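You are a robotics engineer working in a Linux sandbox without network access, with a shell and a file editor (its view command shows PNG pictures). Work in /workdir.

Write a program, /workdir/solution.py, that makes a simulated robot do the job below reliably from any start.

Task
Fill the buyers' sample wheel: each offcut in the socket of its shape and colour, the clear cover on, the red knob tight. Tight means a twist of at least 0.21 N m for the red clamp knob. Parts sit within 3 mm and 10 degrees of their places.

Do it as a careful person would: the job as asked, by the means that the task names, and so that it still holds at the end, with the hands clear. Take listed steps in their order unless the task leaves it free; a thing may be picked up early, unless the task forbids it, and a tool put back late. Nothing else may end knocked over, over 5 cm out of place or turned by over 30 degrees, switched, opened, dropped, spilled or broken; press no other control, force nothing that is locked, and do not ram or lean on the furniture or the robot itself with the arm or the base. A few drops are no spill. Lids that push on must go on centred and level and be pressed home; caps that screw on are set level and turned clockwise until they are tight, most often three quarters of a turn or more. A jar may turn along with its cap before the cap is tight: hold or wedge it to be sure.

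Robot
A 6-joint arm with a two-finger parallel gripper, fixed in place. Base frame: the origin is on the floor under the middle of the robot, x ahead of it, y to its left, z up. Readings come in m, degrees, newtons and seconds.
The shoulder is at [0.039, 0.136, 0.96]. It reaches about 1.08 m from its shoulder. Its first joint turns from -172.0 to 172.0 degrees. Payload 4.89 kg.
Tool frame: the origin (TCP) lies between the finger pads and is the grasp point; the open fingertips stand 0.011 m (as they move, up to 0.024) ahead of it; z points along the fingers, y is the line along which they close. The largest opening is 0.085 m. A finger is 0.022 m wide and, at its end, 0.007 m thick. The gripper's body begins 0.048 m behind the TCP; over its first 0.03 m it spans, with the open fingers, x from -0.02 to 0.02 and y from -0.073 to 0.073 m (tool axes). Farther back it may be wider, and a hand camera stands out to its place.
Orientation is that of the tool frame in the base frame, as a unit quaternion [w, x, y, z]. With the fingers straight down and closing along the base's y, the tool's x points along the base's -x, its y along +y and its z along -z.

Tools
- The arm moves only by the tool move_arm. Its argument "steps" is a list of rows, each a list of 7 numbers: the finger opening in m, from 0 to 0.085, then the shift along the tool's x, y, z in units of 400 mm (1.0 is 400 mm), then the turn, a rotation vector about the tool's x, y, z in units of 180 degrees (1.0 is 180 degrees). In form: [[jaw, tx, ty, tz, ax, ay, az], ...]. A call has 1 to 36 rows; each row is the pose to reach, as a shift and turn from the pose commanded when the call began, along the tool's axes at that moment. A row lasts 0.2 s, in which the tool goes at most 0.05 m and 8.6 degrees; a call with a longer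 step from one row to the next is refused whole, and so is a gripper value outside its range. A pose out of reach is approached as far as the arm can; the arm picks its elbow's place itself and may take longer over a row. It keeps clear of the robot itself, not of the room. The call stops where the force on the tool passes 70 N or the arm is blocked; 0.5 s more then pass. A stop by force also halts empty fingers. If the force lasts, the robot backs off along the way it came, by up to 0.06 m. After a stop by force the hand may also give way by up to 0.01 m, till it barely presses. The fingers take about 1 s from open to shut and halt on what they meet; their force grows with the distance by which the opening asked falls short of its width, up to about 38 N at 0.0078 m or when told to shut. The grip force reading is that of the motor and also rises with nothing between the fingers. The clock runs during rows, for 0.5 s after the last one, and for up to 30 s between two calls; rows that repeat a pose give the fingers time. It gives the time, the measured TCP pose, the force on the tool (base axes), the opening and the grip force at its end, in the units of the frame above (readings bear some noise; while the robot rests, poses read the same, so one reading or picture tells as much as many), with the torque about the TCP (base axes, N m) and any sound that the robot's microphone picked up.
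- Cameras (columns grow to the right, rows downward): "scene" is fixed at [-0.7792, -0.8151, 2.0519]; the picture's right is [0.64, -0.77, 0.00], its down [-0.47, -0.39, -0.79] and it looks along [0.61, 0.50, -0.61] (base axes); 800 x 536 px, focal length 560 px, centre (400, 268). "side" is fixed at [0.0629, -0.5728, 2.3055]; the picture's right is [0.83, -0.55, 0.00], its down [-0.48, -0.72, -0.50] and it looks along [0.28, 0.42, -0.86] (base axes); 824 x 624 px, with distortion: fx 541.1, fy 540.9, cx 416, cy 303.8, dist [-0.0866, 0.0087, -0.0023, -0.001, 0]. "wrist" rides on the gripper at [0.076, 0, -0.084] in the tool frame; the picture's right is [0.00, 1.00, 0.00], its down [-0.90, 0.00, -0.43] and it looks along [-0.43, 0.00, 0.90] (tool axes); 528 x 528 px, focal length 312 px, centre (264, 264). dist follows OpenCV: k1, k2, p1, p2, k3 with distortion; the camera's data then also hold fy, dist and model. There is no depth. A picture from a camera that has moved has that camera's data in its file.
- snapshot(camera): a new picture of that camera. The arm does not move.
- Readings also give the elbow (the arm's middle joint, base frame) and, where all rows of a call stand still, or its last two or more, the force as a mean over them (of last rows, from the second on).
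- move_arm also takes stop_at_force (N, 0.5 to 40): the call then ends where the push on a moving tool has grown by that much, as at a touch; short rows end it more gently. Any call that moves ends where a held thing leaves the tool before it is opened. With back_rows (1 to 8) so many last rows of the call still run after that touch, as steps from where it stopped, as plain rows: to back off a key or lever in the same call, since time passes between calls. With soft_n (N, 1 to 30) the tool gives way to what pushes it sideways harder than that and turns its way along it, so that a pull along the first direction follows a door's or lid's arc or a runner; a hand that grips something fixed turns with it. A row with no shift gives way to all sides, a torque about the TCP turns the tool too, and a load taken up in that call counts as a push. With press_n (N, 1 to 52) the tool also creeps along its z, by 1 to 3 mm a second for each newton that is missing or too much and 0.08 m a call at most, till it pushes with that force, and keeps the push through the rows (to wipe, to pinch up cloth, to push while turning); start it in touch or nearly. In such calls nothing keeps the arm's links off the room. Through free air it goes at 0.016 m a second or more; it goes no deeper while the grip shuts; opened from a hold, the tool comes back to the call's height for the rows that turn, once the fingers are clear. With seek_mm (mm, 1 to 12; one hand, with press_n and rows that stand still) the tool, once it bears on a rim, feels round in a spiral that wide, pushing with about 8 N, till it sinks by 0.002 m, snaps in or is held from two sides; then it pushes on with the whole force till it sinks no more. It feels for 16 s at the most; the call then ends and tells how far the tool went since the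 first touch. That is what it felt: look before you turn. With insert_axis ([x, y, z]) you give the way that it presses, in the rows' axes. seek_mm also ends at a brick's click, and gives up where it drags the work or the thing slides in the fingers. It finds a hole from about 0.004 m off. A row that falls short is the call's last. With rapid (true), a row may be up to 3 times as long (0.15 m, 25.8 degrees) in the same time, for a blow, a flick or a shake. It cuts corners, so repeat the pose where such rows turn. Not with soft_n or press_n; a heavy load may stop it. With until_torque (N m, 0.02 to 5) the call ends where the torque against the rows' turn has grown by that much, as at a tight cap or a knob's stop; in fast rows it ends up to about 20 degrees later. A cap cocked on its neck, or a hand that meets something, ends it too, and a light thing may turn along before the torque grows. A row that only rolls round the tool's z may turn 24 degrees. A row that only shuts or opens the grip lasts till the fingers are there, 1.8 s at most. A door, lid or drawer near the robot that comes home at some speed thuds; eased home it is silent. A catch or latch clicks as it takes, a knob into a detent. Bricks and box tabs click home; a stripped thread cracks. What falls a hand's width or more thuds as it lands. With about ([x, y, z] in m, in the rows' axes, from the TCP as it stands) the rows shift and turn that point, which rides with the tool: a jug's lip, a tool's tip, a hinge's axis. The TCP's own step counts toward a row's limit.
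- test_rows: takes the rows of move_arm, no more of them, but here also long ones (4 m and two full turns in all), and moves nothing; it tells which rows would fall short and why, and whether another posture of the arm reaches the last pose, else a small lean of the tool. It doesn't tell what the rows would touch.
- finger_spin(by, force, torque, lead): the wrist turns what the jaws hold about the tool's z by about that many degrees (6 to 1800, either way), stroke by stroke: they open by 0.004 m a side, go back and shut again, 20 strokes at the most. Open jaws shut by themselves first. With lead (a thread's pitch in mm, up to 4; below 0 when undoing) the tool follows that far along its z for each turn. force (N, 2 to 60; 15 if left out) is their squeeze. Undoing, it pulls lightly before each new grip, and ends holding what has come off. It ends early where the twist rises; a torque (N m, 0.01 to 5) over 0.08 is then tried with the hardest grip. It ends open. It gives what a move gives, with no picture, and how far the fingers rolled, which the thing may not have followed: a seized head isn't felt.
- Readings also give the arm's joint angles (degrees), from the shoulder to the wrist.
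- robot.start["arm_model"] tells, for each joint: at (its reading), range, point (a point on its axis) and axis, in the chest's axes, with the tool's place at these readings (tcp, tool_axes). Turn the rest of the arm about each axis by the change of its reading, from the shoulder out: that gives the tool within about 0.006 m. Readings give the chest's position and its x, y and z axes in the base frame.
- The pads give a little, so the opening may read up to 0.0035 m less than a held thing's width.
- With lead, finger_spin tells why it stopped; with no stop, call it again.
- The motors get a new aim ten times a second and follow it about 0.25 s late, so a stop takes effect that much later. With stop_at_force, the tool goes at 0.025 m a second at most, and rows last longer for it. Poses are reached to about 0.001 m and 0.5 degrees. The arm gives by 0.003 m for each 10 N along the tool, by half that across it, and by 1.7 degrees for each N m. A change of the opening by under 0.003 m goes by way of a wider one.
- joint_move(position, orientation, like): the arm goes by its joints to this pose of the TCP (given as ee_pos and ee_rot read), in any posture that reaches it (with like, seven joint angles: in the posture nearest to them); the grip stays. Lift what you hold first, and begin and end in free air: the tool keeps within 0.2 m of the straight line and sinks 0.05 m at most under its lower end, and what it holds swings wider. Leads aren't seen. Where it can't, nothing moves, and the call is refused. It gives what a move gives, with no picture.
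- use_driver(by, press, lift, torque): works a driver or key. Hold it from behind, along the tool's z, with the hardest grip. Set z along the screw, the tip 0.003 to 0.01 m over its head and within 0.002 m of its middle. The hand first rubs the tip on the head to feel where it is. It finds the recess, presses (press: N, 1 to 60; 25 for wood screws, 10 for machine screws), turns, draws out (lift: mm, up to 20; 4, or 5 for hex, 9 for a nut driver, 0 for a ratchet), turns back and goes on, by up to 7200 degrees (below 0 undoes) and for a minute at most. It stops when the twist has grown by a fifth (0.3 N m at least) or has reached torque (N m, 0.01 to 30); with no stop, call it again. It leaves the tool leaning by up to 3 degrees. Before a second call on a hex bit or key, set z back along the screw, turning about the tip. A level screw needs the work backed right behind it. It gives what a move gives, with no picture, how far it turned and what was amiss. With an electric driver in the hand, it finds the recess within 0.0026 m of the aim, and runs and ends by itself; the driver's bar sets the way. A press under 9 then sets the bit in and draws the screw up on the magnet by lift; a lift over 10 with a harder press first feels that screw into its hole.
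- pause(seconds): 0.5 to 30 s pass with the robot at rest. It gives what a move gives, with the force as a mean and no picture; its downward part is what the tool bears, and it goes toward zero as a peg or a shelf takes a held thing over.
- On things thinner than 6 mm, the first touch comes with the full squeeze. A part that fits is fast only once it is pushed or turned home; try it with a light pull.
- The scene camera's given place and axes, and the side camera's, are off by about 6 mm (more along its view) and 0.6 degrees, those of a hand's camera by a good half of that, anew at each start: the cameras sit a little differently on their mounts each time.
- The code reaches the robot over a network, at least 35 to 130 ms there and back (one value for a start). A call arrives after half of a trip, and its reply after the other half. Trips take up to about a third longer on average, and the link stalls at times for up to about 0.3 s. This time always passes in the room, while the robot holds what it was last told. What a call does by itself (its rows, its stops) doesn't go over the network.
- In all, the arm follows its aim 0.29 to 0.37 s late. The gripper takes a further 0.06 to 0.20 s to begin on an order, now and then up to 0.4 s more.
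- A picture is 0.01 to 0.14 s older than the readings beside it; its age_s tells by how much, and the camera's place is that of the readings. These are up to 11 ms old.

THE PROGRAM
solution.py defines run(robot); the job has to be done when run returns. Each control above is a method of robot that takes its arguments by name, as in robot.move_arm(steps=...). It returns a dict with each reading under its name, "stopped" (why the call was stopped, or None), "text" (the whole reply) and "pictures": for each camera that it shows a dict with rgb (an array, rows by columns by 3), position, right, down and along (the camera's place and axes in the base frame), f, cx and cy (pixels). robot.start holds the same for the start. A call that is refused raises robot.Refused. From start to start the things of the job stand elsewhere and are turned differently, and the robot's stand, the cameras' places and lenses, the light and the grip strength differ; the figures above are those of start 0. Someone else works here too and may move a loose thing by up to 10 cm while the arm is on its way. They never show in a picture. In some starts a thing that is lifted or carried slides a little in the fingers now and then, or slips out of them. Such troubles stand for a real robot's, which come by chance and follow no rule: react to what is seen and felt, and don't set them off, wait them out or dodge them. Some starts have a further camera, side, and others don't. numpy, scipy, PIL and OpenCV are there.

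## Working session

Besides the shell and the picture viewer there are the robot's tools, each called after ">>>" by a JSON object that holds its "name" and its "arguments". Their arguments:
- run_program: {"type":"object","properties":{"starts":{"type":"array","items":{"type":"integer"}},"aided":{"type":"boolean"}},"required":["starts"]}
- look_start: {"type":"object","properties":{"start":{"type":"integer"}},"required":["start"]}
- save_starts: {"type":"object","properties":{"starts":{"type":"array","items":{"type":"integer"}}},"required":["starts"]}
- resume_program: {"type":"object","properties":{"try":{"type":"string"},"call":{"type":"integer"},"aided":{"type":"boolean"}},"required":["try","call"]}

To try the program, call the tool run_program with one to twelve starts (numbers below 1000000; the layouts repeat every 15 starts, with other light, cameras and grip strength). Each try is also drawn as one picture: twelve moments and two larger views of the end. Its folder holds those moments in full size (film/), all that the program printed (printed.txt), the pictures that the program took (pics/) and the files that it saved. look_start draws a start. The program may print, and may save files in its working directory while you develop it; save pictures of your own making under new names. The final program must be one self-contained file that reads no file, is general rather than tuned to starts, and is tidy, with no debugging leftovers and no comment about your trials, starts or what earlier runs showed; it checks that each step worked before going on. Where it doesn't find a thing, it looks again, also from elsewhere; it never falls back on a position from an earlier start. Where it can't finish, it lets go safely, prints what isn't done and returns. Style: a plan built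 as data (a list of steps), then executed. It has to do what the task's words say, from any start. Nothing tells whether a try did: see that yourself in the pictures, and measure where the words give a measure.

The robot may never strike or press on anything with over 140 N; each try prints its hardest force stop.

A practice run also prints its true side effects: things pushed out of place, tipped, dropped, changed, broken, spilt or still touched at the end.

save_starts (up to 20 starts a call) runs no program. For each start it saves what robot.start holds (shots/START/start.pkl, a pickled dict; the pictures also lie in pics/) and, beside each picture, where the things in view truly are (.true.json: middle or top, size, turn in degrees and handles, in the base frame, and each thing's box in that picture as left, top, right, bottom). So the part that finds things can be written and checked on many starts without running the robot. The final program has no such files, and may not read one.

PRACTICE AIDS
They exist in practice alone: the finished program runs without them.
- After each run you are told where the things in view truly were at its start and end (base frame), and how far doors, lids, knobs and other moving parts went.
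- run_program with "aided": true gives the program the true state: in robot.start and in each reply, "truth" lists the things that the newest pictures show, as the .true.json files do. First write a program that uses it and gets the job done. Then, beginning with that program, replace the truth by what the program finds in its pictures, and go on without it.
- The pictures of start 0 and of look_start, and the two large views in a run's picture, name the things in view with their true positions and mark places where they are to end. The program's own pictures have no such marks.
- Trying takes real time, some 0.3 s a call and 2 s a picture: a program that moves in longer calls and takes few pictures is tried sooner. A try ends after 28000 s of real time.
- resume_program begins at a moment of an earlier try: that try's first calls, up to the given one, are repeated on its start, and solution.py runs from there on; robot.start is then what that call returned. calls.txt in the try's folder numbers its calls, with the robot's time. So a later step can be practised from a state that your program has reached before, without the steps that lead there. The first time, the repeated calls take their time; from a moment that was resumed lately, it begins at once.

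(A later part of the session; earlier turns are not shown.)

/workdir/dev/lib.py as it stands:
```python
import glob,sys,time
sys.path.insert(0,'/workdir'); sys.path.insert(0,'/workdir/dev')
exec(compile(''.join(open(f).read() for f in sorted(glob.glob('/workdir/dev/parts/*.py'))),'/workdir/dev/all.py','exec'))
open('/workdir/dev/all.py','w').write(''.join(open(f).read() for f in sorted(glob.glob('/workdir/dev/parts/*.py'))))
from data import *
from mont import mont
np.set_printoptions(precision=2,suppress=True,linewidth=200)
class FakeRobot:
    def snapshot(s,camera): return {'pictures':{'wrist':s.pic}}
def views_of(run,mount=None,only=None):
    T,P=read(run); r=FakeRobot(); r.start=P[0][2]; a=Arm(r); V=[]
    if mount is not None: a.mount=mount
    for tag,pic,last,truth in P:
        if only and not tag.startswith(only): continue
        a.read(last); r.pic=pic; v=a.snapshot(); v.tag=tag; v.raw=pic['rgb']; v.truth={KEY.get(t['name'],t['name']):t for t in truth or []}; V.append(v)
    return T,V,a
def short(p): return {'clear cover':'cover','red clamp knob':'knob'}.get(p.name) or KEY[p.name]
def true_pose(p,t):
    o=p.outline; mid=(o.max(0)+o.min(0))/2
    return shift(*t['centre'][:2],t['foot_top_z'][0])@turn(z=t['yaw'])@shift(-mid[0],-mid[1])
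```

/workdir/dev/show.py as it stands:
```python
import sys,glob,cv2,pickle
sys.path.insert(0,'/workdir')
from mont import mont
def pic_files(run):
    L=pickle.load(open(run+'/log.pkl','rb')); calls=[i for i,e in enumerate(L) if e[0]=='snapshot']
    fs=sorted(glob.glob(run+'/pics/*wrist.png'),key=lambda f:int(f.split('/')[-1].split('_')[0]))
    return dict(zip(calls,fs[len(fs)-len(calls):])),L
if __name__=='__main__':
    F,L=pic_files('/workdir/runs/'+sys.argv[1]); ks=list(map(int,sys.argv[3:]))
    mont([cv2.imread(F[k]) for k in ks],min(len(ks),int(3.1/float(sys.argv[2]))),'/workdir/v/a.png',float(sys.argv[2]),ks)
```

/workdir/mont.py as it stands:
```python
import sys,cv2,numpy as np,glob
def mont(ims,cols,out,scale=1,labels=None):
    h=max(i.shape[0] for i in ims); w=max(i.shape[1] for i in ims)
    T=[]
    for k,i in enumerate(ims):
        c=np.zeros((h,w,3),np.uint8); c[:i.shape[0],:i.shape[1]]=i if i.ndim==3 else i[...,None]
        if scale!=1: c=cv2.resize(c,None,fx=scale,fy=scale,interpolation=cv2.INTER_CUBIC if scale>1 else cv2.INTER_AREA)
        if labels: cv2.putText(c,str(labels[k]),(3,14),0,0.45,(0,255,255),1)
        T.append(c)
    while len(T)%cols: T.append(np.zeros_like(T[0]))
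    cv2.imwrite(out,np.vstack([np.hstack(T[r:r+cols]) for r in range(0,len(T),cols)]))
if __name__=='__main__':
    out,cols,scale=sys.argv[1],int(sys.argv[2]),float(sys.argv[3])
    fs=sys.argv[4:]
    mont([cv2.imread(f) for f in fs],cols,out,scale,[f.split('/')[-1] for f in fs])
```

```bash
cd /workdir; cat dev/tr.sh; cat dev/devrun.py; cat dev/exp_inject.py; dev/tr.sh 019_start81 180 270 200
```

```text
#!/bin/bash
# tr.sh RUN FROM_CALL TO_CALL : compact trace
awk -v a=$2 -v b=$3 '/^  #/{n=substr($1,2)+0} n>=a&&n<=b' /workdir/runs/$1/trace.txt | grep -v "snapshot\|^sightings\|^fit_wheel" | sed 's/; the commanded pose.*//; s/mean force: \[[^]]*\]//; s/the force on the tool changed by as much as was asked/TOUCH/; s/move_arm/mv/; s/{.stop_at_force.: \(.\)}/f\1/; s/  */ /g' | cut -c1-${4:-190}


# ======== dev wrapper
import pickle as _pk, time as _tm, traceback as _tb
_trace=open('trace.txt','w',buffering=1)
np.set_printoptions(precision=1,suppress=True,linewidth=220)
def _P(*a): print(*a,file=_trace)
def _fmt(P): return '%s rv%s'%(P[:3,3]*1e3,rotation_vector(P))
class _Log:
    def __init__(s,robot): s._r=robot; s.log=[('start',{},s.strip(robot.start))]; s.start=robot.start; s.Refused=robot.Refused; s.truth={}; s.npic=0
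    def strip(s,r):
        r=dict(r); r['pictures']={c:{k:v for k,v in p.items() if k!='rgb'} for c,p in r.get('pictures',{}).items()}; return r
    def __getattr__(s,n):
        def f(**k):
            r=getattr(s._r,n)(**k); s.log.append((n,k,s.strip(r)))
            for t in r.get('truth',[]): s.truth[t['name']]=t
            if n!='snapshot':
                extra=[l for l in r['text'].split('\n') if l.split(':')[0] not in('time','ee_pos','ee_rot','ft_force','ft_torque','grip_width','finger_force','joint angles','elbow','chest position','chest axes',"joints allow a turn about the tool's z of")]
                _P('  #%d'%(len(s.log)-1),n,len(k.get('steps',[])),{a:b for a,b in k.items() if a not in('steps','insert_axis')} or '','t',r['time'],r['ee_pos'],'F',r['ft_force'],'w',r['grip_width'],r['finger_force'],' / '.join(extra))
            else: _P('  #%d'%(len(s.log)-1),'snapshot')
            return r
        return f
def _wrap(owner,name,show):
    f=owner[name] if isinstance(owner,dict) else getattr(owner,name)
    def g(*a,**k):
        r=f(*a,**k); t=show(r,*a,**k)
        if t: _P(name,t)
        return r
    owner.__setitem__(name,g) if isinstance(owner,dict) else setattr(owner,name,g)
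def _truth(part):
    t=[t for n,t in _robot.truth.items() if n.startswith(part.name)]
    return '' if not t else 'TRUE %s yaw %s tilt %s'%(t[0]['centre'],t[0]['yaw'],t[0]['tilt'])
def _mid(part,P): o=part.outline; return '%s yaw %.1f tilt %.1f'%(apply(P,[*(o.max(0)+o.min(0))/2,part.height/2])*1e3,heading(P[:3,0]),tilt(P))
_G=globals()
_wrap(_G,'sightings',lambda r,*a,**k:' '.join('%s %.2f %s'%(p.name[:8],m,(P[:2,3]*1e3).round()) for p,(P,m) in r.items() if m>0.45))
_wrap(_G,'find_held',lambda r,v,part,ih,*a,**k:'d %s m %.2f %s %s'%(_fmt(shift(*-ih[:3,3])@r@inverse(pose_of([0,0,0],ih[:3,:3]))),match([v],upper(part),(v.tool@r)[None],0.6)[0],_mid(part,v.tool@r),_truth(part)))
_wrap(_G,'fit_wheel',lambda r,v,w,*a,**k:'sup %.2f d %s'%(r[1],_fmt(inverse(w)@r[0])))
_wrap(_G,'fit_mount',lambda r,*a,**k:'sup %.2f mount %s wheel %s'%(r[2],_fmt(r[0]),_fmt(r[1])))
_wrap(_G,'verify',lambda r,v,part,P:'%s m %.2f d %s %s %s'%(part.name[:8],r[1],(r[0]-P)[:3,3]*1e3,_mid(part,r[0]),_truth(part)))
_wrap(_G,'find_fallen',lambda r,v,part,*a:'%s m %.2f %s %s'%(part.name[:8],r[1],_mid(part,r[0]),_truth(part)))
_wrap(_G,'plan_move',lambda r,part,*a,**k:part.name+(' cost %.0f exact %d w %.1f o %.1f lean %.0f'%(r[0].cost,r[0].exact,r[0].width*1e3,r[0].opening*1e3,180-tilt(r[0].tool(r[1]))) if r else ' NONE'))
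_mo=merit_of
def merit_of(v,part,fit):
    r=_mo(v,part,fit); _G['_last']=r; return r
_wrap(Job,'is_at',lambda r,j,v,part,place:'%s %s m %.2f d %s %s'%(part.name[:8],r,_last[1],(inverse(j.bench.wheel@place)@_last[0])[:3,3]*1e3,_truth(part)))
_wrap(Job,'set_down',lambda r,j:'done')
_run=run
def run(robot):
    global _robot
    _robot=_Log(robot); t=_tm.process_time()
    def _print(*a): _P('PRINT',*a); __import__('builtins').print(*a)
    _G['print']=lambda *a,file=None: __import__('builtins').print(*a,file=file) if file else _print(*a)
    try: _run(_robot)
    except Exception: _tb.print_exc(); _tb.print_exc(file=_trace)
    finally: _pk.dump(_robot.log,open('log.pkl','wb')); print('cpu %.0f calls %d'%(_tm.process_time()-t,len(_robot.log)))

_rng=None; _todo={}
_go=Job.go
def _go2(s,poses):
    global _rng
    if _rng is None:
        _rng=np.random.default_rng(int(_robot.start['pictures']['wrist']['f']*1000))
        for p in PARTS:
            if _rng.random()<_PROB.get(p.name.split()[0],_PROB['*']): _todo[p]=_rng.uniform(0.15,1.0)
    if s.held in _todo and len(poses)>4 and apart(poses[0],poses[-1])>0.04:
        m=max(1,int(np.ceil(len(poses)*min(1,_todo.pop(s.held)*1.1))))
        _go(s,poses[:m]); _P('INJECT',s.held.name)
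        s.arm.jaw=OPEN*0.7; s.arm.follow([shift(*_rng.normal(0,0.006,2))@s.arm.tool]*2); s.arm.jaw=0.0; s.arm.follow([s.arm.tool]*4)
        s.check_hold()
    _go(s,poses)
Job.go=_go2
 #180 mv 2 t 257.3 [0.8152, -0.006, 0.8779] F [-0.3, -0.3, 0.9] w 0.0 21.0 
 #181 mv 23 t 262.6 [0.7897, -0.0034, 0.9377] F [-1.3, 0.1, -0.3] w 0.0851 0.1 
 #183 mv 12 t 265.8 [0.8141, 0.0031, 0.9369] F [0.2, 0.8, -0.4] w 0.0851 0.1 
 #185 mv 13 t 269.2 [0.806, -0.0049, 0.9394] F [-0.6, 0.1, 0.2] w 0.0851 0.1 
 #187 mv 13 t 272.6 [0.8152, -0.0163, 0.9369] F [-0.2, 0.3, -0.4] w 0.0851 0.0 
verify nylon ro m 1.18 d [-0. 0.3 0. ] [816.9 -28.5 751.9] yaw -175.6 tilt 90.0 TRUE [0.817, -0.029, 0.752] yaw -176.0 tilt 90
find_fallen nylon ro m 1.18 [816.9 -28.5 751.9] yaw -175.6 tilt 90.0 TRUE [0.817, -0.029, 0.752] yaw -176.0 tilt 90
plan_move nylon rod NONE
plan_move nylon rod cost 23 exact 0 w 40.0 o 51.1 lean 53
 #189 mv 36 t 292.1 [0.7744, -0.0298, 0.8526] F [0.9, 0.0, 0.7] w 0.0513 0.0 
 #190 mv 7 t 294.2 [0.7646, -0.0332, 0.8357] F [0.4, 0.7, 0.2] w 0.0513 0.1 
verify nylon ro m 1.27 d [-0.8 -0.2 -0. ] [816. -28.8 751.9] yaw -175.6 tilt 90.0 TRUE [0.817, -0.029, 0.752] yaw -176.0 tilt 90
verify nylon ro m 1.27 d [-0.8 -0.2 -0. ] [816. -28.8 751.9] yaw -175.6 tilt 90.0 TRUE [0.817, -0.029, 0.752] yaw -176.0 tilt 90
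 #192 mv 1 t 295.8 [0.7941, -0.0292, 0.8109] F [0.6, -1.5, -0.1] w 0.0513 0.1 
verify nylon ro m 1.29 d [-0.4 0.2 0. ] [815.6 -28.6 752. ] yaw -175.6 tilt 90.0 TRUE [0.817, -0.029, 0.752] yaw -176.0 tilt 90
verify nylon ro m 1.29 d [-0.4 0.2 0. ] [815.6 -28.6 752. ] yaw -175.6 tilt 90.0 TRUE [0.817, -0.029, 0.752] yaw -176.0 tilt 90
 #194 mv 1 t 297.3 [0.7929, -0.0294, 0.8091] F [-0.7, -0.4, -0.6] w 0.0513 0.0 
 #195 mv 9 f4 t 299.9 [0.7933, -0.0312, 0.7738] F [0.1, -0.1, -0.1] w 0.0513 0.0 stopped in row 9: TOUCH
verify nylon ro m 1.31 d [ 0.3 -0.2 0. ] [815.9 -28.7 752. ] yaw -175.6 tilt 90.0 TRUE [0.817, -0.029, 0.752] yaw -176.0 tilt 90
 #197 mv 4 t 301.6 [0.7921, -0.0306, 0.8397] F [0.0, 0.1, 0.4] w 0.0513 0.1 
 #198 mv 7 t 303.6 [0.7865, -0.006, 0.9352] F [0.4, 0.7, -1.0] w 0.0853 0.0 
 #200 mv 12 t 306.8 [0.8133, 0.0019, 0.9387] F [0.1, 0.0, -0.8] w 0.0853 0.0 
 #202 mv 13 t 310.2 [0.8035, -0.0082, 0.9372] F [-0.5, -0.5, -0.8] w 0.0853 0.0 
 #204 mv 13 t 313.6 [0.8141, -0.0177, 0.9385] F [-0.2, 0.0, -0.8] w 0.0853 0.0 
verify nylon ro m 1.17 d [-0. 0.3 -0. ] [816.9 -28.4 752. ] yaw -175.6 tilt 90.0 TRUE [0.817, -0.029, 0.752] yaw -176.0 tilt 90
find_fallen nylon ro m 1.17 [816.9 -28.4 752. ] yaw -175.6 tilt 90.0 TRUE [0.817, -0.029, 0.752] yaw -176.0 tilt 90
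plan_move nylon rod NONE
plan_move nylon rod cost 25 exact 0 w 40.0 o 51.0 lean 46
 #206 mv 36 t 332.4 [0.7761, -0.0312, 0.8532] F [0.1, -0.7, 0.1] w 0.0509 0.1 
 #207 mv 6 t 334.2 [0.7709, -0.0314, 0.8386] F [-0.1, -0.4, 0.4] w 0.0509 0.1 
verify nylon ro m 1.26 d [-0.8 -0.3 0. ] [816.1 -28.8 752. ] yaw -175.6 tilt 90.0 TRUE [0.817, -0.029, 0.752] yaw -176.0 tilt 90
verify nylon ro m 1.26 d [-0.8 -0.3 0. ] [816.1 -28.8 752. ] yaw -175.6 tilt 90.0 TRUE [0.817, -0.029, 0.752] yaw -176.0 tilt 90
 #209 mv 1 t 335.8 [0.7903, -0.028, 0.8125] F [0.8, 0.7, 0.3] w 0.0509 0.1 
verify nylon ro m 1.25 d [-0.4 -0.1 0. ] [815.7 -28.9 752. ] yaw -175.6 tilt 90.0 TRUE [0.817, -0.029, 0.752] yaw -176.0 tilt 90
verify nylon ro m 1.25 d [-0.4 -0.1 0. ] [815.7 -28.9 752. ] yaw -175.6 tilt 90.0 TRUE [0.817, -0.029, 0.752] yaw -176.0 tilt 90
 #211 mv 1 t 337.3 [0.7942, -0.0304, 0.8094] F [0.7, -0.4, -0.5] w 0.0509 0.1 
 #212 mv 8 f4 t 339.6 [0.7946, -0.0316, 0.7696] F [0.3, -0.2, 0.4] w 0.0509 0.2 
verify nylon ro m 1.24 d [0.2 0.4 0. ] [815.8 -28.5 752. ] yaw -175.6 tilt 90.0 TRUE [0.817, -0.029, 0.752] yaw -176.0 tilt 90
 #214 mv 1 t 340.7 [0.7951, -0.0305, 0.7695] F [0.3, 0.4, -0.8] w 0.0509 0.0 
 #215 mv 1 t 342.3 [0.7947, -0.0305, 0.7695] F [-0.4, 0.4, 0.3] w 0.0 30.3 
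 #216 mv 1 t 344.0 [0.7946, -0.0305, 0.7695] F [-0.1, -0.2, -0.2] w 0.0513 0.0 
 #217 mv 4 t 345.5 [0.7955, -0.0304, 0.835] F [-0.9, 0.1, -0.1] w 0.0513 0.0 
 #218 mv 6 t 347.5 [0.786, -0.0049, 0.9341] F [-0.1, 1.2, -0.4] w 0.085 0.1 
 #220 mv 12 t 350.7 [0.8128, 0.0017, 0.9389] F [-0.9, 0.0, 0.7] w 0.085 0.1 
 #222 mv 12 t 353.9 [0.8028, -0.0095, 0.9373] F [0.2, 0.2, -0.3] w 0.085 0.1 
 #224 mv 13 t 357.3 [0.815, -0.0186, 0.9378] F [-0.5, 0.8, -1.3] w 0.085 0.0 
verify nylon ro m 1.19 d [ 0.1 -0.2 -0. ] [821.8 -14.5 751.9] yaw -178.8 tilt 90.0 TRUE [0.822, -0.014, 0.752] yaw -179.0 tilt 90
find_fallen nylon ro m 1.19 [821.8 -14.5 751.9] yaw -178.8 tilt 90.0 TRUE [0.822, -0.014, 0.752] yaw -179.0 tilt 90
plan_move nylon rod NONE
plan_move nylon rod cost 34 exact 0 w 40.0 o 51.0 lean 33
 #226 mv 36 t 375.3 [0.7879, -0.015, 0.8581] F [-0.3, 0.3, -0.3] w 0.0511 0.1 
 #227 mv 5 t 377.0 [0.7844, -0.015, 0.8459] F [0.0, 0.0, 0.1] w 0.0511 0.1 
verify nylon ro m 1.24 d [-0.3 -1. 0. ] [821.5 -15.5 751.9] yaw -178.8 tilt 90.0 TRUE [0.822, -0.014, 0.752] yaw -179.0 tilt 90
verify nylon ro m 1.24 d [-0.3 -1. 0. ] [821.5 -15.5 751.9] yaw -178.8 tilt 90.0 TRUE [0.822, -0.014, 0.752] yaw -179.0 tilt 90
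 #229 mv 1 t 378.5 [0.8025, -0.0143, 0.813] F [-0.3, -0.4, 0.4] w 0.0511 0.0 
verify nylon ro m 1.22 d [-0.3 -0.1 0. ] [821.3 -15.7 751.9] yaw -178.8 tilt 90.0 TRUE [0.822, -0.014, 0.752] yaw -179.0 tilt 90
verify nylon ro m 1.22 d [-0.3 -0.1 0. ] [821.3 -15.7 751.9] yaw -178.8 tilt 90.0 TRUE [0.822, -0.014, 0.752] yaw -179.0 tilt 90
 #231 mv 1 t 380.0 [0.8027, -0.0152, 0.8129] F [-0.7, 0.3, 0.5] w 0.0511 0.1 
 #232 mv 9 f4 t 382.5 [0.8036, -0.0181, 0.7736] F [-0.3, 0.1, 0.5] w 0.0511 0.0 
verify nylon ro m 1.26 d [0.1 0.2 0. ] [821.4 -15.5 751.9] yaw -178.8 tilt 90.0 TRUE [0.822, -0.014, 0.752] yaw -179.0 tilt 90
 #234 mv 1 t 383.5 [0.8023, -0.0147, 0.7735] F [0.1, 0.1, 0.0] w 0.0511 0.2 
 #235 mv 1 t 385.1 [0.8021, -0.0142, 0.775] F [0.0, 0.0, 0.7] w 0.0 30.2 / stopped in row 1: the held thing left the tool
 #236 mv 1 t 386.6 [0.8023, -0.0152, 0.7753] F [0.3, 0.2, 0.7] w 0.051 0.1 
 #237 mv 4 t 388.1 [0.8014, -0.0136, 0.8417] F [-0.3, -0.7, 0.5] w 0.051 0.0 
 #238 mv 5 t 389.8 [0.7932, 0.0069, 0.9349] F [0.4, 0.0, -0.1] w 0.085 0.0 
 #240 mv 12 t 393.0 [0.8212, 0.0144, 0.9387] F [-0.3, -0.3, -0.6] w 0.085 0.0 
 #242 mv 13 t 396.4 [0.8088, 0.0039, 0.9372] F [0.0, -1.2, 0.7] w 0.085 0.1 
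 #244 mv 13 t 399.8 [0.8211, -0.0062, 0.9374] F [-0.7, 0.2, 0.0] w 0.085 0.0 
verify nylon ro m 1.12 d [-0.1 -0. -0. ] [824.6 -0.2 752. ] yaw 0.0 tilt 90.0 TRUE [0.825, 0.001, 0.752] yaw -180.0 tilt 90
find_fallen nylon ro m 1.12 [824.6 -0.2 752. ] yaw 0.0 tilt 90.0 TRUE [0.825, 0.001, 0.752] yaw -180.0 tilt 90
plan_move nylon rod NONE
plan_move nylon rod cost 24 exact 0 w 40.0 o 51.0 lean 49
 #246 mv 36 t 417.7 [0.7848, -0.0001, 0.8544] F [0.0, -0.1, 0.1] w 0.051 0.1 
 #247 mv 7 t 419.8 [0.7769, -0.0005, 0.8389] F [0.0, 0.4, -0.1] w 0.051 0.1 
verify nylon ro m 1.25 d [-0.2 -0.7 -0. ] [824.3 -0.9 752. ] yaw 0.0 tilt 90.0 TRUE [0.825, 0.001, 0.752] yaw -180.0 tilt 90
verify nylon ro m 1.25 d [-0.2 -0.7 -0. ] [824.3 -0.9 752. ] yaw 0.0 tilt 90.0 TRUE [0.825, 0.001, 0.752] yaw -180.0 tilt 90
 #249 mv 1 t 421.2 [0.8025, -0.0004, 0.8133] F [-0.6, 0.1, -0.3] w 0.051 0.0 
verify nylon ro m 1.29 d [-0.2 0. 0. ] [824.1 -0.8 752. ] yaw 0.0 tilt 90.0 TRUE [0.825, 0.001, 0.752] yaw -180.0 tilt 90
verify nylon ro m 1.29 d [-0.2 0. 0. ] [824.1 -0.8 752. ] yaw 0.0 tilt 90.0 TRUE [0.825, 0.001, 0.752] yaw -180.0 tilt 90
 #251 mv 1 t 422.7 [0.8026, -0.0005, 0.8092] F [0.5, -0.1, 0.6] w 0.051 0.2 
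 #252 mv 8 f4 t 425.0 [0.8025, -0.0004, 0.7695] F [-1.2, 0.5, 0.3] w 0.051 0.1 
verify nylon ro m 1.32 d [-0.1 0.5 0. ] [824. -0.4 752. ] yaw 0.0 tilt 90.0 TRUE [0.825, 0.001, 0.752] yaw -180.0 tilt 90
 #254 mv 1 t 426.0 [0.8025, -0.0004, 0.7698] F [-0.2, -0.3, -0.9] w 0.051 0.0 
 #255 mv 1 t 428.4 [0.8022, -0.0005, 0.7704] F [0.1, 0.8, 0.0] w 0.0 19.5 / stopped in row 1: the held thing left the tool
 #256 mv 1 t 430.0 [0.8021, -0.0006, 0.7706] F [0.0, -1.5, -0.3] w 0.0517 0.1 
 #257 mv 4 t 431.5 [0.8025, 0.0014, 0.8351] F [0.2, 0.4, -0.3] w 0.0517 0.2 
 #258 mv 8 t 433.8 [0.7955, 0.0202, 0.9372] F [-0.4, 0.1, 0.0] w 0.0853 0.1 
 #260 mv 12 t 437.0 [0.823, 0.0299, 0.9386] F [0.5, 0.2, 0.1] w 0.0853 0.1 
 #262 mv 13 t 440.4 [0.8137, 0.0187, 0.937] F [-1.2, 0.7, -0.1] w 0.0853 0.1 
 #264 mv 12 t 443.6 [0.8246, 0.0097, 0.9377] F [-0.7, 0.4, -0.1] w 0.0853 0.2 
verify nylon ro m 1.17 d [0.1 0.1 0. ] [828. -0.3 751.9] yaw 179.6 tilt 90.0 TRUE [0.828, 0.0, 0.752] yaw -180.0 tilt 90
find_fallen nylon ro m 1.17 [828. -0.3 751.9] yaw 179.6 tilt 90.0 TRUE [0.828, 0.0, 0.752] yaw -180.0 tilt 90
plan_move nylon rod NONE
plan_move nylon rod cost 53 exact 0 w 40.0 o 51.0 lean 22
 #266 mv 16 t 457.8 [0.8483, 0.0003, 0.8539] F [-0.4, -0.1, -0.9] w 0.0512 0.1 
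verify nylon ro m 1.25 d [ 0.6 -0.8 -0. ] [828.6 -1.1 751.8] yaw 179.6 tilt 90.0 TRUE [0.828, 0.0, 0.752] yaw -180.0 tilt 90
verify nylon ro m 1.25 d [ 0.6 -0.8 -0. ] [828.6 -1.1 751.8] yaw 179.6 tilt 90.0 TRUE [0.828, 0.0, 0.752] yaw -180.0 tilt 90
 #268 mv 1 t 459.4 [0.8388, -0.0017, 0.8172] F [0.4, -0.1, 1.6] w 0.0512 0.1 
verify nylon ro m 1.24 d [-0. -0.3 -0. ] [828.6 -1.4 751.8] yaw 179.6 tilt 90.0 TRUE [0.828, 0.0, 0.752] yaw -180.0 tilt 90
verify nylon ro m 1.24 d [-0. -0.3 -0. ] [828.6 -1.4 751.8] yaw 179.6 tilt 90.0 TRUE [0.828, 0.0, 0.752] yaw -180.0 tilt 90
 #270 mv 1 t 460.9 [0.8369, -0.0005, 0.8159] F [0.0, -0.2, 1.2] w 0.0512 0.1 
```

```bash
cd /workdir; cat dev/t28.py; python dev/show.py 019_start81 0.8 187 213 253 224; dev/tr.sh 019_start75 205 420 200 | grep "plan_move\|find_fallen\|w 0.0 \|PRINT\|TOUCH" | cut -c1-150
```

```text
from drops import *
import multiprocessing as mp, cProfile,pstats
cv2.setNumThreads(1)
def setup(k):
    run,d=cases()[k]; p=BY[d['part']]; b=Bench(); b.wheel,b.trays,b.leaflets,b.bare_spots=d['wheel'],d['trays'],d['leaflets'],d['spots']
    b.loose={BY[n]:P for n,P in d['loose'].items()}; b.fitted={BY[n]:P for n,P in d['fitted'].items()}
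    b.loose[p]=pickle.load(open('/workdir/dev/fallen_%d.pkl'%k,'rb'))
    class R: start=pickle.load(open(run+'/log.pkl','rb'))[0][2]
    j=Job(R); j.bench=b; return j,b,p
def one(k):
    j,b,p=setup(k); P=b.loose[p]; t1=time.process_time()
    try:
        g,pk=j.choose_grip(p); t1=time.process_time()-t1; T=g.tool(pk); o=b.obstacles(p); sp=b.free_spots(p,P)
        gs='exact' if g.exact else 'stand' if abs(best_rest(p,g,sp,b.wheel,o)[1][2,2])>0.99 else 'lay'
        gs+=' w%.0f o%.0f c%.0f lean %.0f room %.1f'%(g.width*1e3,g.opening*1e3,g.cost,180-tilt(T),1e3*o.room(T,hand_spheres(g.opening)))
    except Trouble as x: gs='NOGRIP'
    return '%d %s t %.1f %s'%(k,short(p)[:5],t1,gs)
if __name__=='__main__':
    if len(sys.argv)==2:
        cProfile.run('print(one(int(sys.argv[1])))','/tmp/p'); pstats.Stats('/tmp/p').sort_stats('cumtime').print_stats(22)
    else: print('\n'.join(mp.Pool(2).map(one,list(map(int,sys.argv[1:])) or range(44))))
 #205 mv 3 t 338.5 [0.8777, -0.229, 0.8547] F [0.1, -0.4, -0.1] w 0.0 19.3 
 #206 mv 1 t 339.5 [0.8774, -0.23, 0.8599] F [0.1, 0.2, 0.3] w 0.0 19.8 
PRINT the nylon rod in its socket: the nylon rod left the fingers
 #207 mv 2 t 340.6 [0.8779, -0.2298, 0.8801] F [0.0, 0.1, 0.6] w 0.0 20.3 
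find_fallen nylon ro m 1.19 [ 904.3 -202.6 748. ] yaw -123.1 tilt 90.0 TRUE [0.903, -0.202, 0.748] yaw 56.0 tilt 90
plan_move nylon rod NONE
plan_move nylon rod cost 45 exact 0 w 40.0 o 53.7 lean 42
 #224 mv 1 t 386.2 [0.8977, -0.2186, 0.7674] F [-1.4, -1.8, 4.7] w 0.0 16.1 
find_fallen nylon ro m 1.18 [ 890.8 -189.3 748. ] yaw -108.0 tilt 90.0 TRUE [0.89, -0.189, 0.748] yaw 71.0 tilt 90
plan_move nylon rod NONE
plan_move nylon rod NONE
plan_move nylon rod cost 62 exact 0 w 40.0 o 53.1 lean 37
find_fallen nylon ro m 1.22 [ 875. -184.9 749.5] yaw -98.0 tilt 82.9 TRUE [0.875, -0.184, 0.748] yaw 83.0 tilt 90
plan_move nylon rod NONE
plan_move nylon rod cost 96 exact 0 w 13.9 o 34.5 lean 44
find_fallen nylon ro m 1.21 [ 880.7 -185.5 748.5] yaw -92.9 tilt 88.5 TRUE [0.88, -0.185, 0.748] yaw 86.0 tilt 90
plan_move nylon rod NONE
plan_move nylon rod NONE
plan_move nylon rod cost 193 exact 0 w 40.1 o 49.0 lean 16
 #281 mv 1 t 557.5 [0.8818, -0.185, 0.7813] F [-1.1, -2.2, 7.6] w 0.0 16.0 
find_fallen nylon ro m 1.23 [ 875.5 -185.6 748.9] yaw -82.5 tilt 89.6 TRUE [0.876, -0.185, 0.748] yaw 98.0 tilt 90
plan_move nylon rod NONE
plan_move nylon rod cost 100 exact 0 w 40.0 o 47.8 lean 14
 #300 mv 1 t 599.7 [0.8753, -0.1949, 0.7778] F [-1.8, -0.4, 4.3] w 0.0 15.7 
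find_fallen nylon ro m 1.18 [ 890.8 -183.6 748.8] yaw -83.3 tilt 89.4 TRUE [0.891, -0.183, 0.748] yaw 97.0 tilt 90
plan_move nylon rod NONE
plan_move nylon rod NONE
plan_move nylon rod cost 150 exact 0 w 40.0 o 51.5 lean 11
 #319 mv 1 t 661.2 [0.8939, -0.1852, 0.7805] F [-2.9, 0.3, 16.3] w 0.0 15.4 
PRINT the nylon rod in its socket: the nylon rod did not get to its place
find_fallen nylon ro m 1.21 [ 890.6 -187.9 749. ] yaw -100.7 tilt 90.0 TRUE [0.891, -0.188, 0.748] yaw 78.0 tilt 90
plan_move nylon rod NONE
plan_move nylon rod cost 151 exact 0 w 40.0 o 51.0 lean 11
 #343 mv 1 t 713.8 [0.8872, -0.2021, 0.7772] F [0.2, -0.7, 4.1] w 0.0 15.5 
find_fallen nylon ro m 1.20 [ 890.5 -187.5 749.4] yaw 79.0 tilt 90.0 TRUE [0.891, -0.187, 0.748] yaw 79.0 tilt 90
plan_move nylon rod NONE
plan_move nylon rod cost 85 exact 0 w 40.0 o 53.5 lean 16
 #363 mv 1 t 759.7 [0.8904, -0.196, 0.7791] F [1.7, -1.4, 5.5] w 0.0 15.6 
find_fallen nylon ro m 1.16 [ 873.7 -187.7 748.5] yaw 80.5 tilt 90.0 TRUE [0.873, -0.187, 0.748] yaw 81.0 tilt 90
plan_move nylon rod NONE
plan_move nylon rod NONE
plan_move nylon rod cost 71 exact 0 w 40.0 o 53.3 lean 28
 #382 mv 1 t 815.5 [0.8737, -0.1992, 0.7773] F [1.2, -0.5, 4.5] w 0.0 15.9 
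find_fallen nylon ro m 1.16 [ 857.5 -186.1 748.5] yaw 86.0 tilt 88.5 TRUE [0.857, -0.186, 0.748] yaw 86.0 tilt 90
plan_move nylon rod NONE
plan_move nylon rod NONE
plan_move nylon rod cost 134 exact 0 w 40.0 o 49.2 lean 27
find_fallen nylon ro m 1.14 [ 840.6 -191.1 748. ] yaw 93.2 tilt 90.0 TRUE [0.84, -0.191, 0.748] yaw 93.0 tilt 90
plan_move nylon rod NONE
plan_move nylon rod cost 42 exact 0 w 40.0 o 46.0 lean 37Traceback (most recent call last):
  File "/workdir/dev/show.py", line 10, in <module>
    mont([cv2.imread(F[k]) for k in ks],min(len(ks),int(3.1/float(sys.argv[2]))),'/workdir/v/a.png',float(sys.argv[2]),ks)
                     ~^^^
KeyError: 187
```

View /workdir/v/a.png

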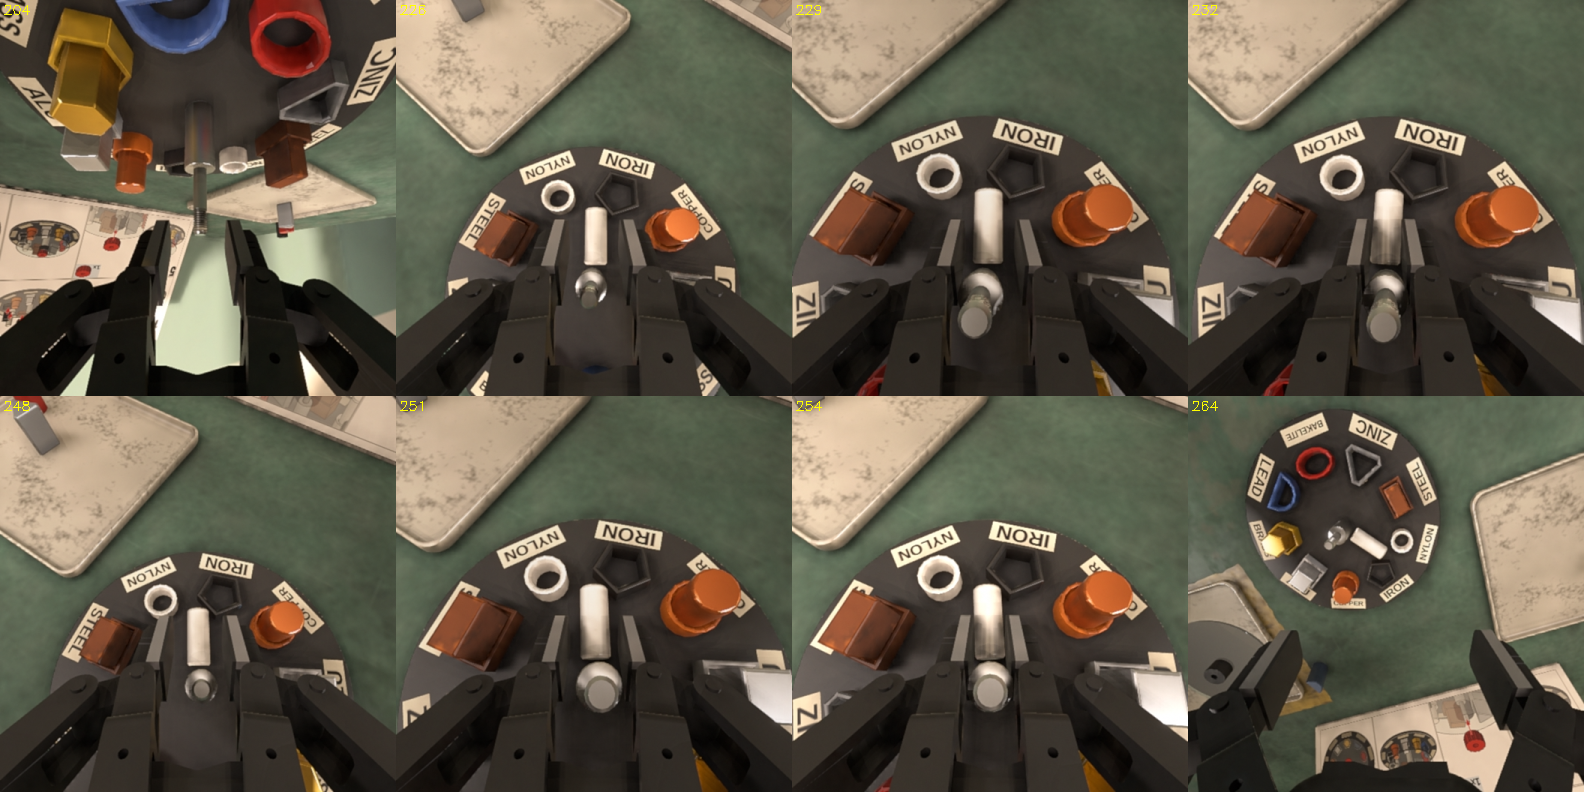

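```bash
cd /workdir; python dev/show.py 019_start81 0.75 188 213 253 225 && cp v/a.png v/b.png; python dev/show.py 019_start75 0.75 213 222 279 317; python -c "
import cv2,numpy as np
a,b=cv2.imread('v/a.png'),cv2.imread('v/b.png'); cv2.imwrite('v/a.png',np.vstack([b,a]))"; grep -n "#21[0-9] snap\|#22[0-9] snap\|#27[0-9] snap" runs/019_start75/trace.txt | head -20
```

```text
308:  #211 snapshot
310:  #213 snapshot
312:  #215 snapshot
322:  #217 snapshot
327:  #219 snapshot
333:  #222 snapshot
340:  #228 snapshot
413:  #270 snapshot
415:  #272 snapshot
424:  #274 snapshot
429:  #276 snapshot
435:  #279 snapshot
```

View /workdir/v/a.png

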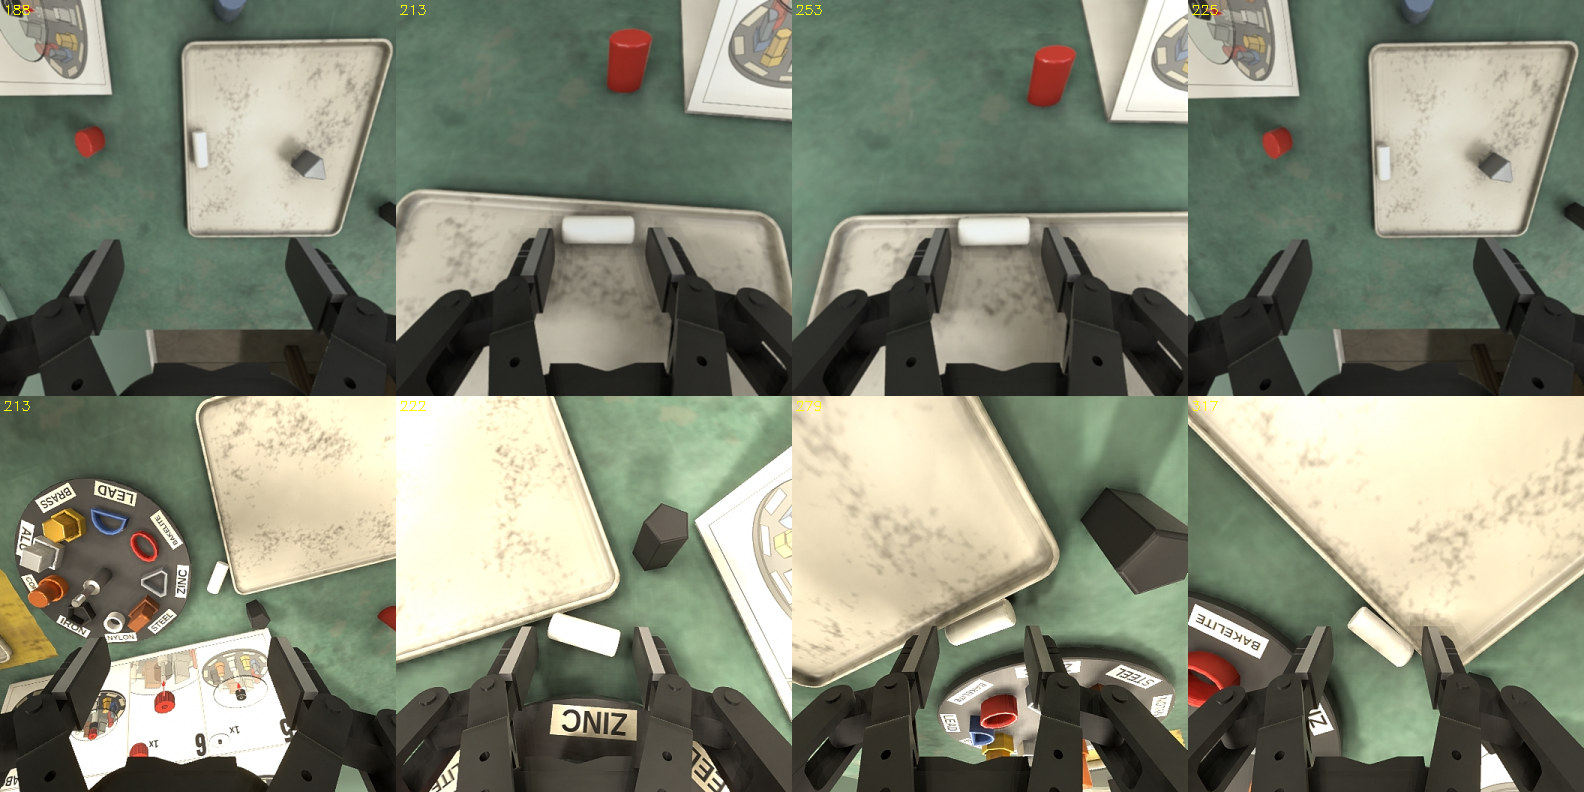

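```bash
cd /workdir; cat dev/knob.py; cat dev/drops.py | head -40; cat dev/parts/50_find.py
```

```text
from drops import *
import re
def calib(run):
    l=[l for l in open(run+'/trace.txt') if l.startswith('fit_mount')][-1]
    v=[np.array(list(map(float,re.findall(r'-?\d+\.?\d*',g)))) for g in re.findall(r'\[([^\]]*)\]',l)]
    mount=shift(*v[0]/1e3)@turn(*v[1]); wheel=shift(*v[2]/1e3)@turn(*v[3])
    F,L=pic_files(run); V=load_views(run,list(F)[8:12],mount)
    mount,wheel,_=fit_mount(V,wheel,mount); return mount,wheel
def tk(v): return [t for n,t in v.truth.items() if n.startswith('red clamp')][0]
if __name__=='__main__':
    run='/workdir/runs/014_start56'; m,w=calib(run)
    calls=[359,363,366,375,377,379,381,406,436,438,441,444,456,458,461,464,479,489]
    F,L=pic_files(run); calls=[c if c in F else c+1 for c in calls]
    V=load_views(run,calls,m); ims=[]
    for v in V:
        c=np.array(tk(v)['centre']); d=norm(c-v.camera[:3,3]); h=int(0.026*v.focal/d)
        ims.append(cv2.resize(crop(v,c,h,1),(256,256),interpolation=cv2.INTER_CUBIC))
    mont(ims,6,'/workdir/v/a.png',1,calls)
from lib import *
from show import pic_files
BY={p.name:p for p in PARTS}
def load_views(run,calls,mount,cache={}):
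    if run not in cache: cache.clear(); cache[run]=pic_files(run)
    F,L=cache[run]; r=FakeRobot(); r.start=L[0][2]; a=Arm(r); a.mount=mount; V=[]
    for c in list(F)[:8]+list(calls):
        a.read([e[2] for e in L[:c] if 'ee_pos' in e[2]][-1]); r.pic=dict(L[c][2]['pictures']['wrist'],rgb=cv2.imread(F[c])[...,::-1])
        v=a.snapshot(); v.raw=r.pic['rgb']; v.truth={t['name']:t for t in L[c][2].get('truth',[])}; V.append(v)
    return V[8:]
def cases(pat='011_*'):
    return [(run,d) for run in sorted(glob.glob('/workdir/runs/'+pat)) for d in pickle.load(open(run+'/drops.pkl','rb'))]
def load(run,d):
    b=Bench(); b.wheel,b.trays,b.leaflets,b.bare_spots=d['wheel'],d['trays'],d['leaflets'],d['spots']
    b.loose={BY[n]:P for n,P in d['loose'].items()}; b.fitted={BY[n]:P for n,P in d['fitted'].items()}
    return BY[d['part']],b,load_views(run,d['calls'],d['mount'])
def crop(v,c,half=50,sc=1.5,p=None,P=None):
    c=v.project(np.array([c]))[0]
    im=cv2.resize(cv2.getRectSubPix(v.raw[...,::-1].copy(),(2*half+1,2*half+1),tuple(map(float,np.clip(c,0,527)))),None,fx=sc,fy=sc,interpolation=cv2.INTER_CUBIC)
    if P is not None:
        pts,_=part_edges(p,(inverse(P)@v.camera)[:3,3])
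        for q in (v.project(apply(P,pts))-np.clip(c,0,527)+half+0.5)*sc-0.5: cv2.circle(im,tuple(np.round(q).astype(int)),1,(255,0,255),-1)
    return im
if __name__=='__main__':
    ims=[];lab=[]
    for k,(run,d) in enumerate(cases()):
        p,b,V=load(run,d); c=d['truth']['centre']
        v=max(V,key=lambda v:v.shows(v.project(c+block([-.02,.02],[-.02,.02],[0]))).sum())
        ims.append(crop(v,c,55,1.6)); lab.append('%d %s %d'%(k,short(p)[:4],d['truth']['tilt']))
    mont(ims,9,'/workdir/v/a.png',1,lab)
# ---------------------------------------------------------------------------- searching the bench

WORK_AREA = np.array([[0.22, -1.0], [1.22, 0.4]])


class Patch:
    """A grid on the bench onto which views are laid and in which templates are sought."""

    def __init__(self, corners, cell):
        self.cell = cell
        self.xy = np.stack(np.meshgrid(*(np.arange(*span, cell) for span in corners.T), indexing="ij"), -1)

    def laid(self, view, image, height):
        """The image on this grid at a height, and where the view shows the grid."""
        pixels = view.project(np.dstack([self.xy, np.broadcast_to(height, self.xy.shape[:2])]))
        return sample(image, pixels), view.shows(pixels).astype(np.float32)

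    def tints(self, views, height):
        """A mosaic in which each cell comes mostly from the steepest view of it."""
        total, weights = 0, 1e-6
        for view in views:
            tint, shown = self.laid(view, view.tint, height)
            weight = shown / (1 + (norm(self.xy - view.camera[:2, 3]) / 0.15) ** 2) ** 2
            total, weights = total + tint * weight[..., None], weights + weight
        return np.float32(total / weights[..., None])

    def edge_directions(self, views, height):
        """The mean over the views of each cell's edge direction, as a vector at twice its angle."""
        total, count = 0, 0.25
        for view in views:
            contrast, shown = self.laid(view, view.contrast, height)
            shown = cv2.erode(shown, np.ones((3, 3)))
            total, count = total + doubled_directions(contrast, 0.0005) * shown[..., None], count + shown
        return total / count[..., None]

    def relief(self, prisms):
        """How high prisms, each given as (pose, outline, height), stand over the bench."""
        heights = np.zeros(self.xy.shape[:2], np.float32)
        for pose, outline, height in prisms:
            corners = apply(pose, np.vstack([at_height(outline, 0), at_height(outline, height)]))
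            cells = np.int32(np.round((corners[:, :2] - self.xy[0, 0]) / self.cell))[:, ::-1]
            heights = np.maximum(heights, cv2.fillConvexPoly(0 * heights, cv2.convexHull(cells.copy()),
                                                             corners[:, 2].max() - BENCH))
        return heights

    def search(self, layers, template, yaws, count, spacing):
        """The best places of a template as (score, x, y, yaw); template(yaw) gives points and weights."""
        layers = cv2.split(layers)
        best, best_yaw = np.full(layers[0].shape, -np.inf, np.float32), np.zeros(layers[0].shape)
        for yaw in yaws:
            points, weights = template(yaw)
            cells = np.round(points[:, :2] / self.cell).astype(int)
            half = np.abs(cells).max()
            kernels = np.zeros((2 * half + 1, 2 * half + 1, len(layers)), np.float32)
            np.add.at(kernels, tuple(cells.T + half), weights.reshape(len(points), -1))
            score = sum(cv2.filter2D(layer, -1, kernels[..., k], borderType=cv2.BORDER_CONSTANT)
                        for k, layer in enumerate(layers))
            best_yaw[score > best] = yaw
            best = np.maximum(best, score)
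        found = []
        for _ in range(count):
            at = np.unravel_index(best.argmax(), best.shape)
            found.append((best[at], *self.xy[at], best_yaw[at]))
            cv2.circle(best, (int(at[1]), int(at[0])), round(spacing / self.cell), -np.inf, -1)
        return found


def round_outline(outline, z, spacing):
    """Points along a closed outline, and its direction at each."""
    corners = at_height(outline, z)
    return along_edges(corners, np.roll(corners, -1, 0), spacing)[:2]


def turning(points, weights):
    return lambda yaw: (apply(turn(z=yaw), points), weights)


def opposed(inside, outside):
    """A template that scores 1 where a layer is 1 at all points inside and 0 at all points outside."""
    weights = np.r_[np.full(len(inside), 1 / len(inside)), np.full(len(outside), -1 / len(outside))]
    return turning(np.vstack([inside, outside]), weights)


def paleness(tints):
    return np.clip((tints[..., 2] - 0.1) / 0.2, 0, 1) * np.clip((0.2 - norm(tints[..., :2])) / 0.08, 0, 1)


def wheel_template():
    dark = (0.02, 0, -0.3)
    marks = [(at_height(circle(0.035, 45), 0), dark)]
    for part in OFFCUTS:
        label = turn(z=part.socket) @ shift(LABEL_CIRCLE)
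        marks += [(apply(label, block([-0.003, 0.003], np.linspace(-0.016, 0.016, 4), [0])), (0, 0, 0.4)),
                  (apply(turn(z=20) @ label, block([-0.006, 0, 0.006], [-0.002, 0.002], [0])), dark),
                  (apply(socket_frame(part), round_outline(part.outline * 1.2, 0, 0.005)[0]), part.tint)]
    weights = np.vstack([np.tile(tint, (len(points), 1)) for points, tint in marks])
    weights = (weights - weights.mean(0)) * [2, 2, 1]
    return turning(np.vstack([points for points, _ in marks]), weights / len(weights))


def find_furnishings(views):
    """Candidates for the wheel (best first), the trays, the leaflet, and places of bare bench."""
    def on_bench(found, least):
        return [shift(x, y, BENCH) @ turn(z=yaw) for score, x, y, yaw in found if score > least]

    patch = Patch(WORK_AREA, 0.004)
    tints = patch.tints(views, BENCH + WHEEL_TOP)
    wheels = patch.search(np.clip(tints, -0.6, 0.6), wheel_template(), range(0, 360, 5), 3, 0.1)
    tray = opposed(*(round_outline(rectangle(*np.add(TRAY_SIZE, more)), 0, 0.005)[0] for more in (-0.022, 0.022)))
    trays = patch.search(paleness(tints), tray, range(-90, 90, 3), 2, 0.2)
    front, half = -LEAFLET_DEPTH / 2, LEAFLET_WIDTH / 2
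    depths, ends = front + np.linspace(0.004, 0.012, 5), np.array([[-1], [1]]) * np.linspace(0.004, 0.02, 5)
    sides = np.array([[-half], [half]])
    leaflet = opposed(
        np.vstack([block([front + 0.003, front + 0.007], np.linspace(-half, half, 60), [0]),
                   block(depths, (sides - ends).ravel(), [0])]),
        np.vstack([block([front - 0.003, front - 0.007], np.linspace(-half, half, 60), [0]),
                   block(depths, (sides + ends).ravel(), [0])]))
    leaflets = patch.search(paleness(patch.tints(views, BENCH)), leaflet, np.arange(-30, 30, 1.5), 1, 0.2)
    bare = cv2.blur(np.float32(norm(tints[..., :2] - BENCH_TINT[:2]) < 0.12), (21, 21)) > 0.9
    spots = patch.xy[::5, ::5][bare[::5, ::5]]
    return on_bench(wheels, 0.1), on_bench(trays, 0.55), on_bench(leaflets, 0.6), spots


def floor_under(xy, trays):
    """The height of what carries a part at these places."""
    height = np.full(xy.shape[:-1], BENCH)
    for tray in trays:
        inside = np.abs((xy - tray[:2, 3]) @ tray[:2, :2]) < np.divide(TRAY_SIZE, 2)
        height[inside.all(-1)] = BENCH + TRAY_FLOOR
    return height


def top_template(part):
    points, directions = round_outline(part.outline - 0.0003 * unit(part.outline), 0, 0.0015)

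    def template(yaw):
        doubled = 2 * (np.arctan2(directions[:, 0], directions[:, 1]) - np.radians(yaw))
        return apply(turn(z=yaw), points), np.c_[np.cos(doubled), np.sin(doubled)] / len(points)
    return template


def tint_gap(views, part, pose):
    """How far the colour at a pose is from a part's; its sides are darker, its top may glint white."""
    top = at_height(np.vstack([part.outline * 0.5, part.outline * 0.65]), part.height)
    core = block([-0.002, 0.002], [-0.002, 0.002], np.linspace(0.15, 0.5, 4) * part.height)
    gloss = np.array([0, 0.3, 0.6, 0.9])
    gaps = []
    for points, shade in ((top, 0), (core, -0.35)):
        tints = [np.median(sample(view.tint, pixels)[seen], 0) for view in views
                 for pixels in [view.project(apply(pose, points))] for seen in [view.shows(pixels)]
                 if seen.mean() > 0.5]
        if tints:
            matt = np.add(part.tint, [0, 0, shade])
            looks = matt + gloss[:, None] * ([0, 0, part.tint[2] + 0.6] - matt)
            gaps.append((norm((np.median(tints, 0) - looks) * [5, 5, 0.9]) + 0.4 * gloss).min())
    return 0.7 * min(gaps) + 0.3 * max(gaps) if gaps else np.inf


def sightings(views, parts, corners, trays, is_free):
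    """Where within the corners the parts stand, as {part: (pose, merit)}; a merit near 1 is a clear match."""
    patch = Patch(corners, 0.00125)
    floor = floor_under(patch.xy, trays)
    free = is_free(patch.xy)[..., None]
    fields = {height: patch.edge_directions(views, floor + height) * free for height in {p.height for p in parts}}
    candidates, found = [], {}
    for part in parts:
        yaws = range(0, 360 // part.symmetry, 10) if part.symmetry else [0]
        for score, x, y, yaw in patch.search(fields[part.height], top_template(part), yaws, 10, 0.015):
            pose = shift(x, y, floor_under(np.array([x, y]), trays)) @ turn(z=yaw)
            merit = score - 0.3 * tint_gap(views, part, pose)
            if merit > 0.15:
                pose, support = fit_standing(views, part, pose, (3, 2, 1.5))
                candidates.append((merit + 0.4 * support, part, pose))
    for merit, part, pose in sorted(candidates, key=lambda candidate: -candidate[0]):
        if part not in found and all(apart(pose, other) > 0.016 for other, _ in found.values()):
            found[part] = pose, merit
    return found
```

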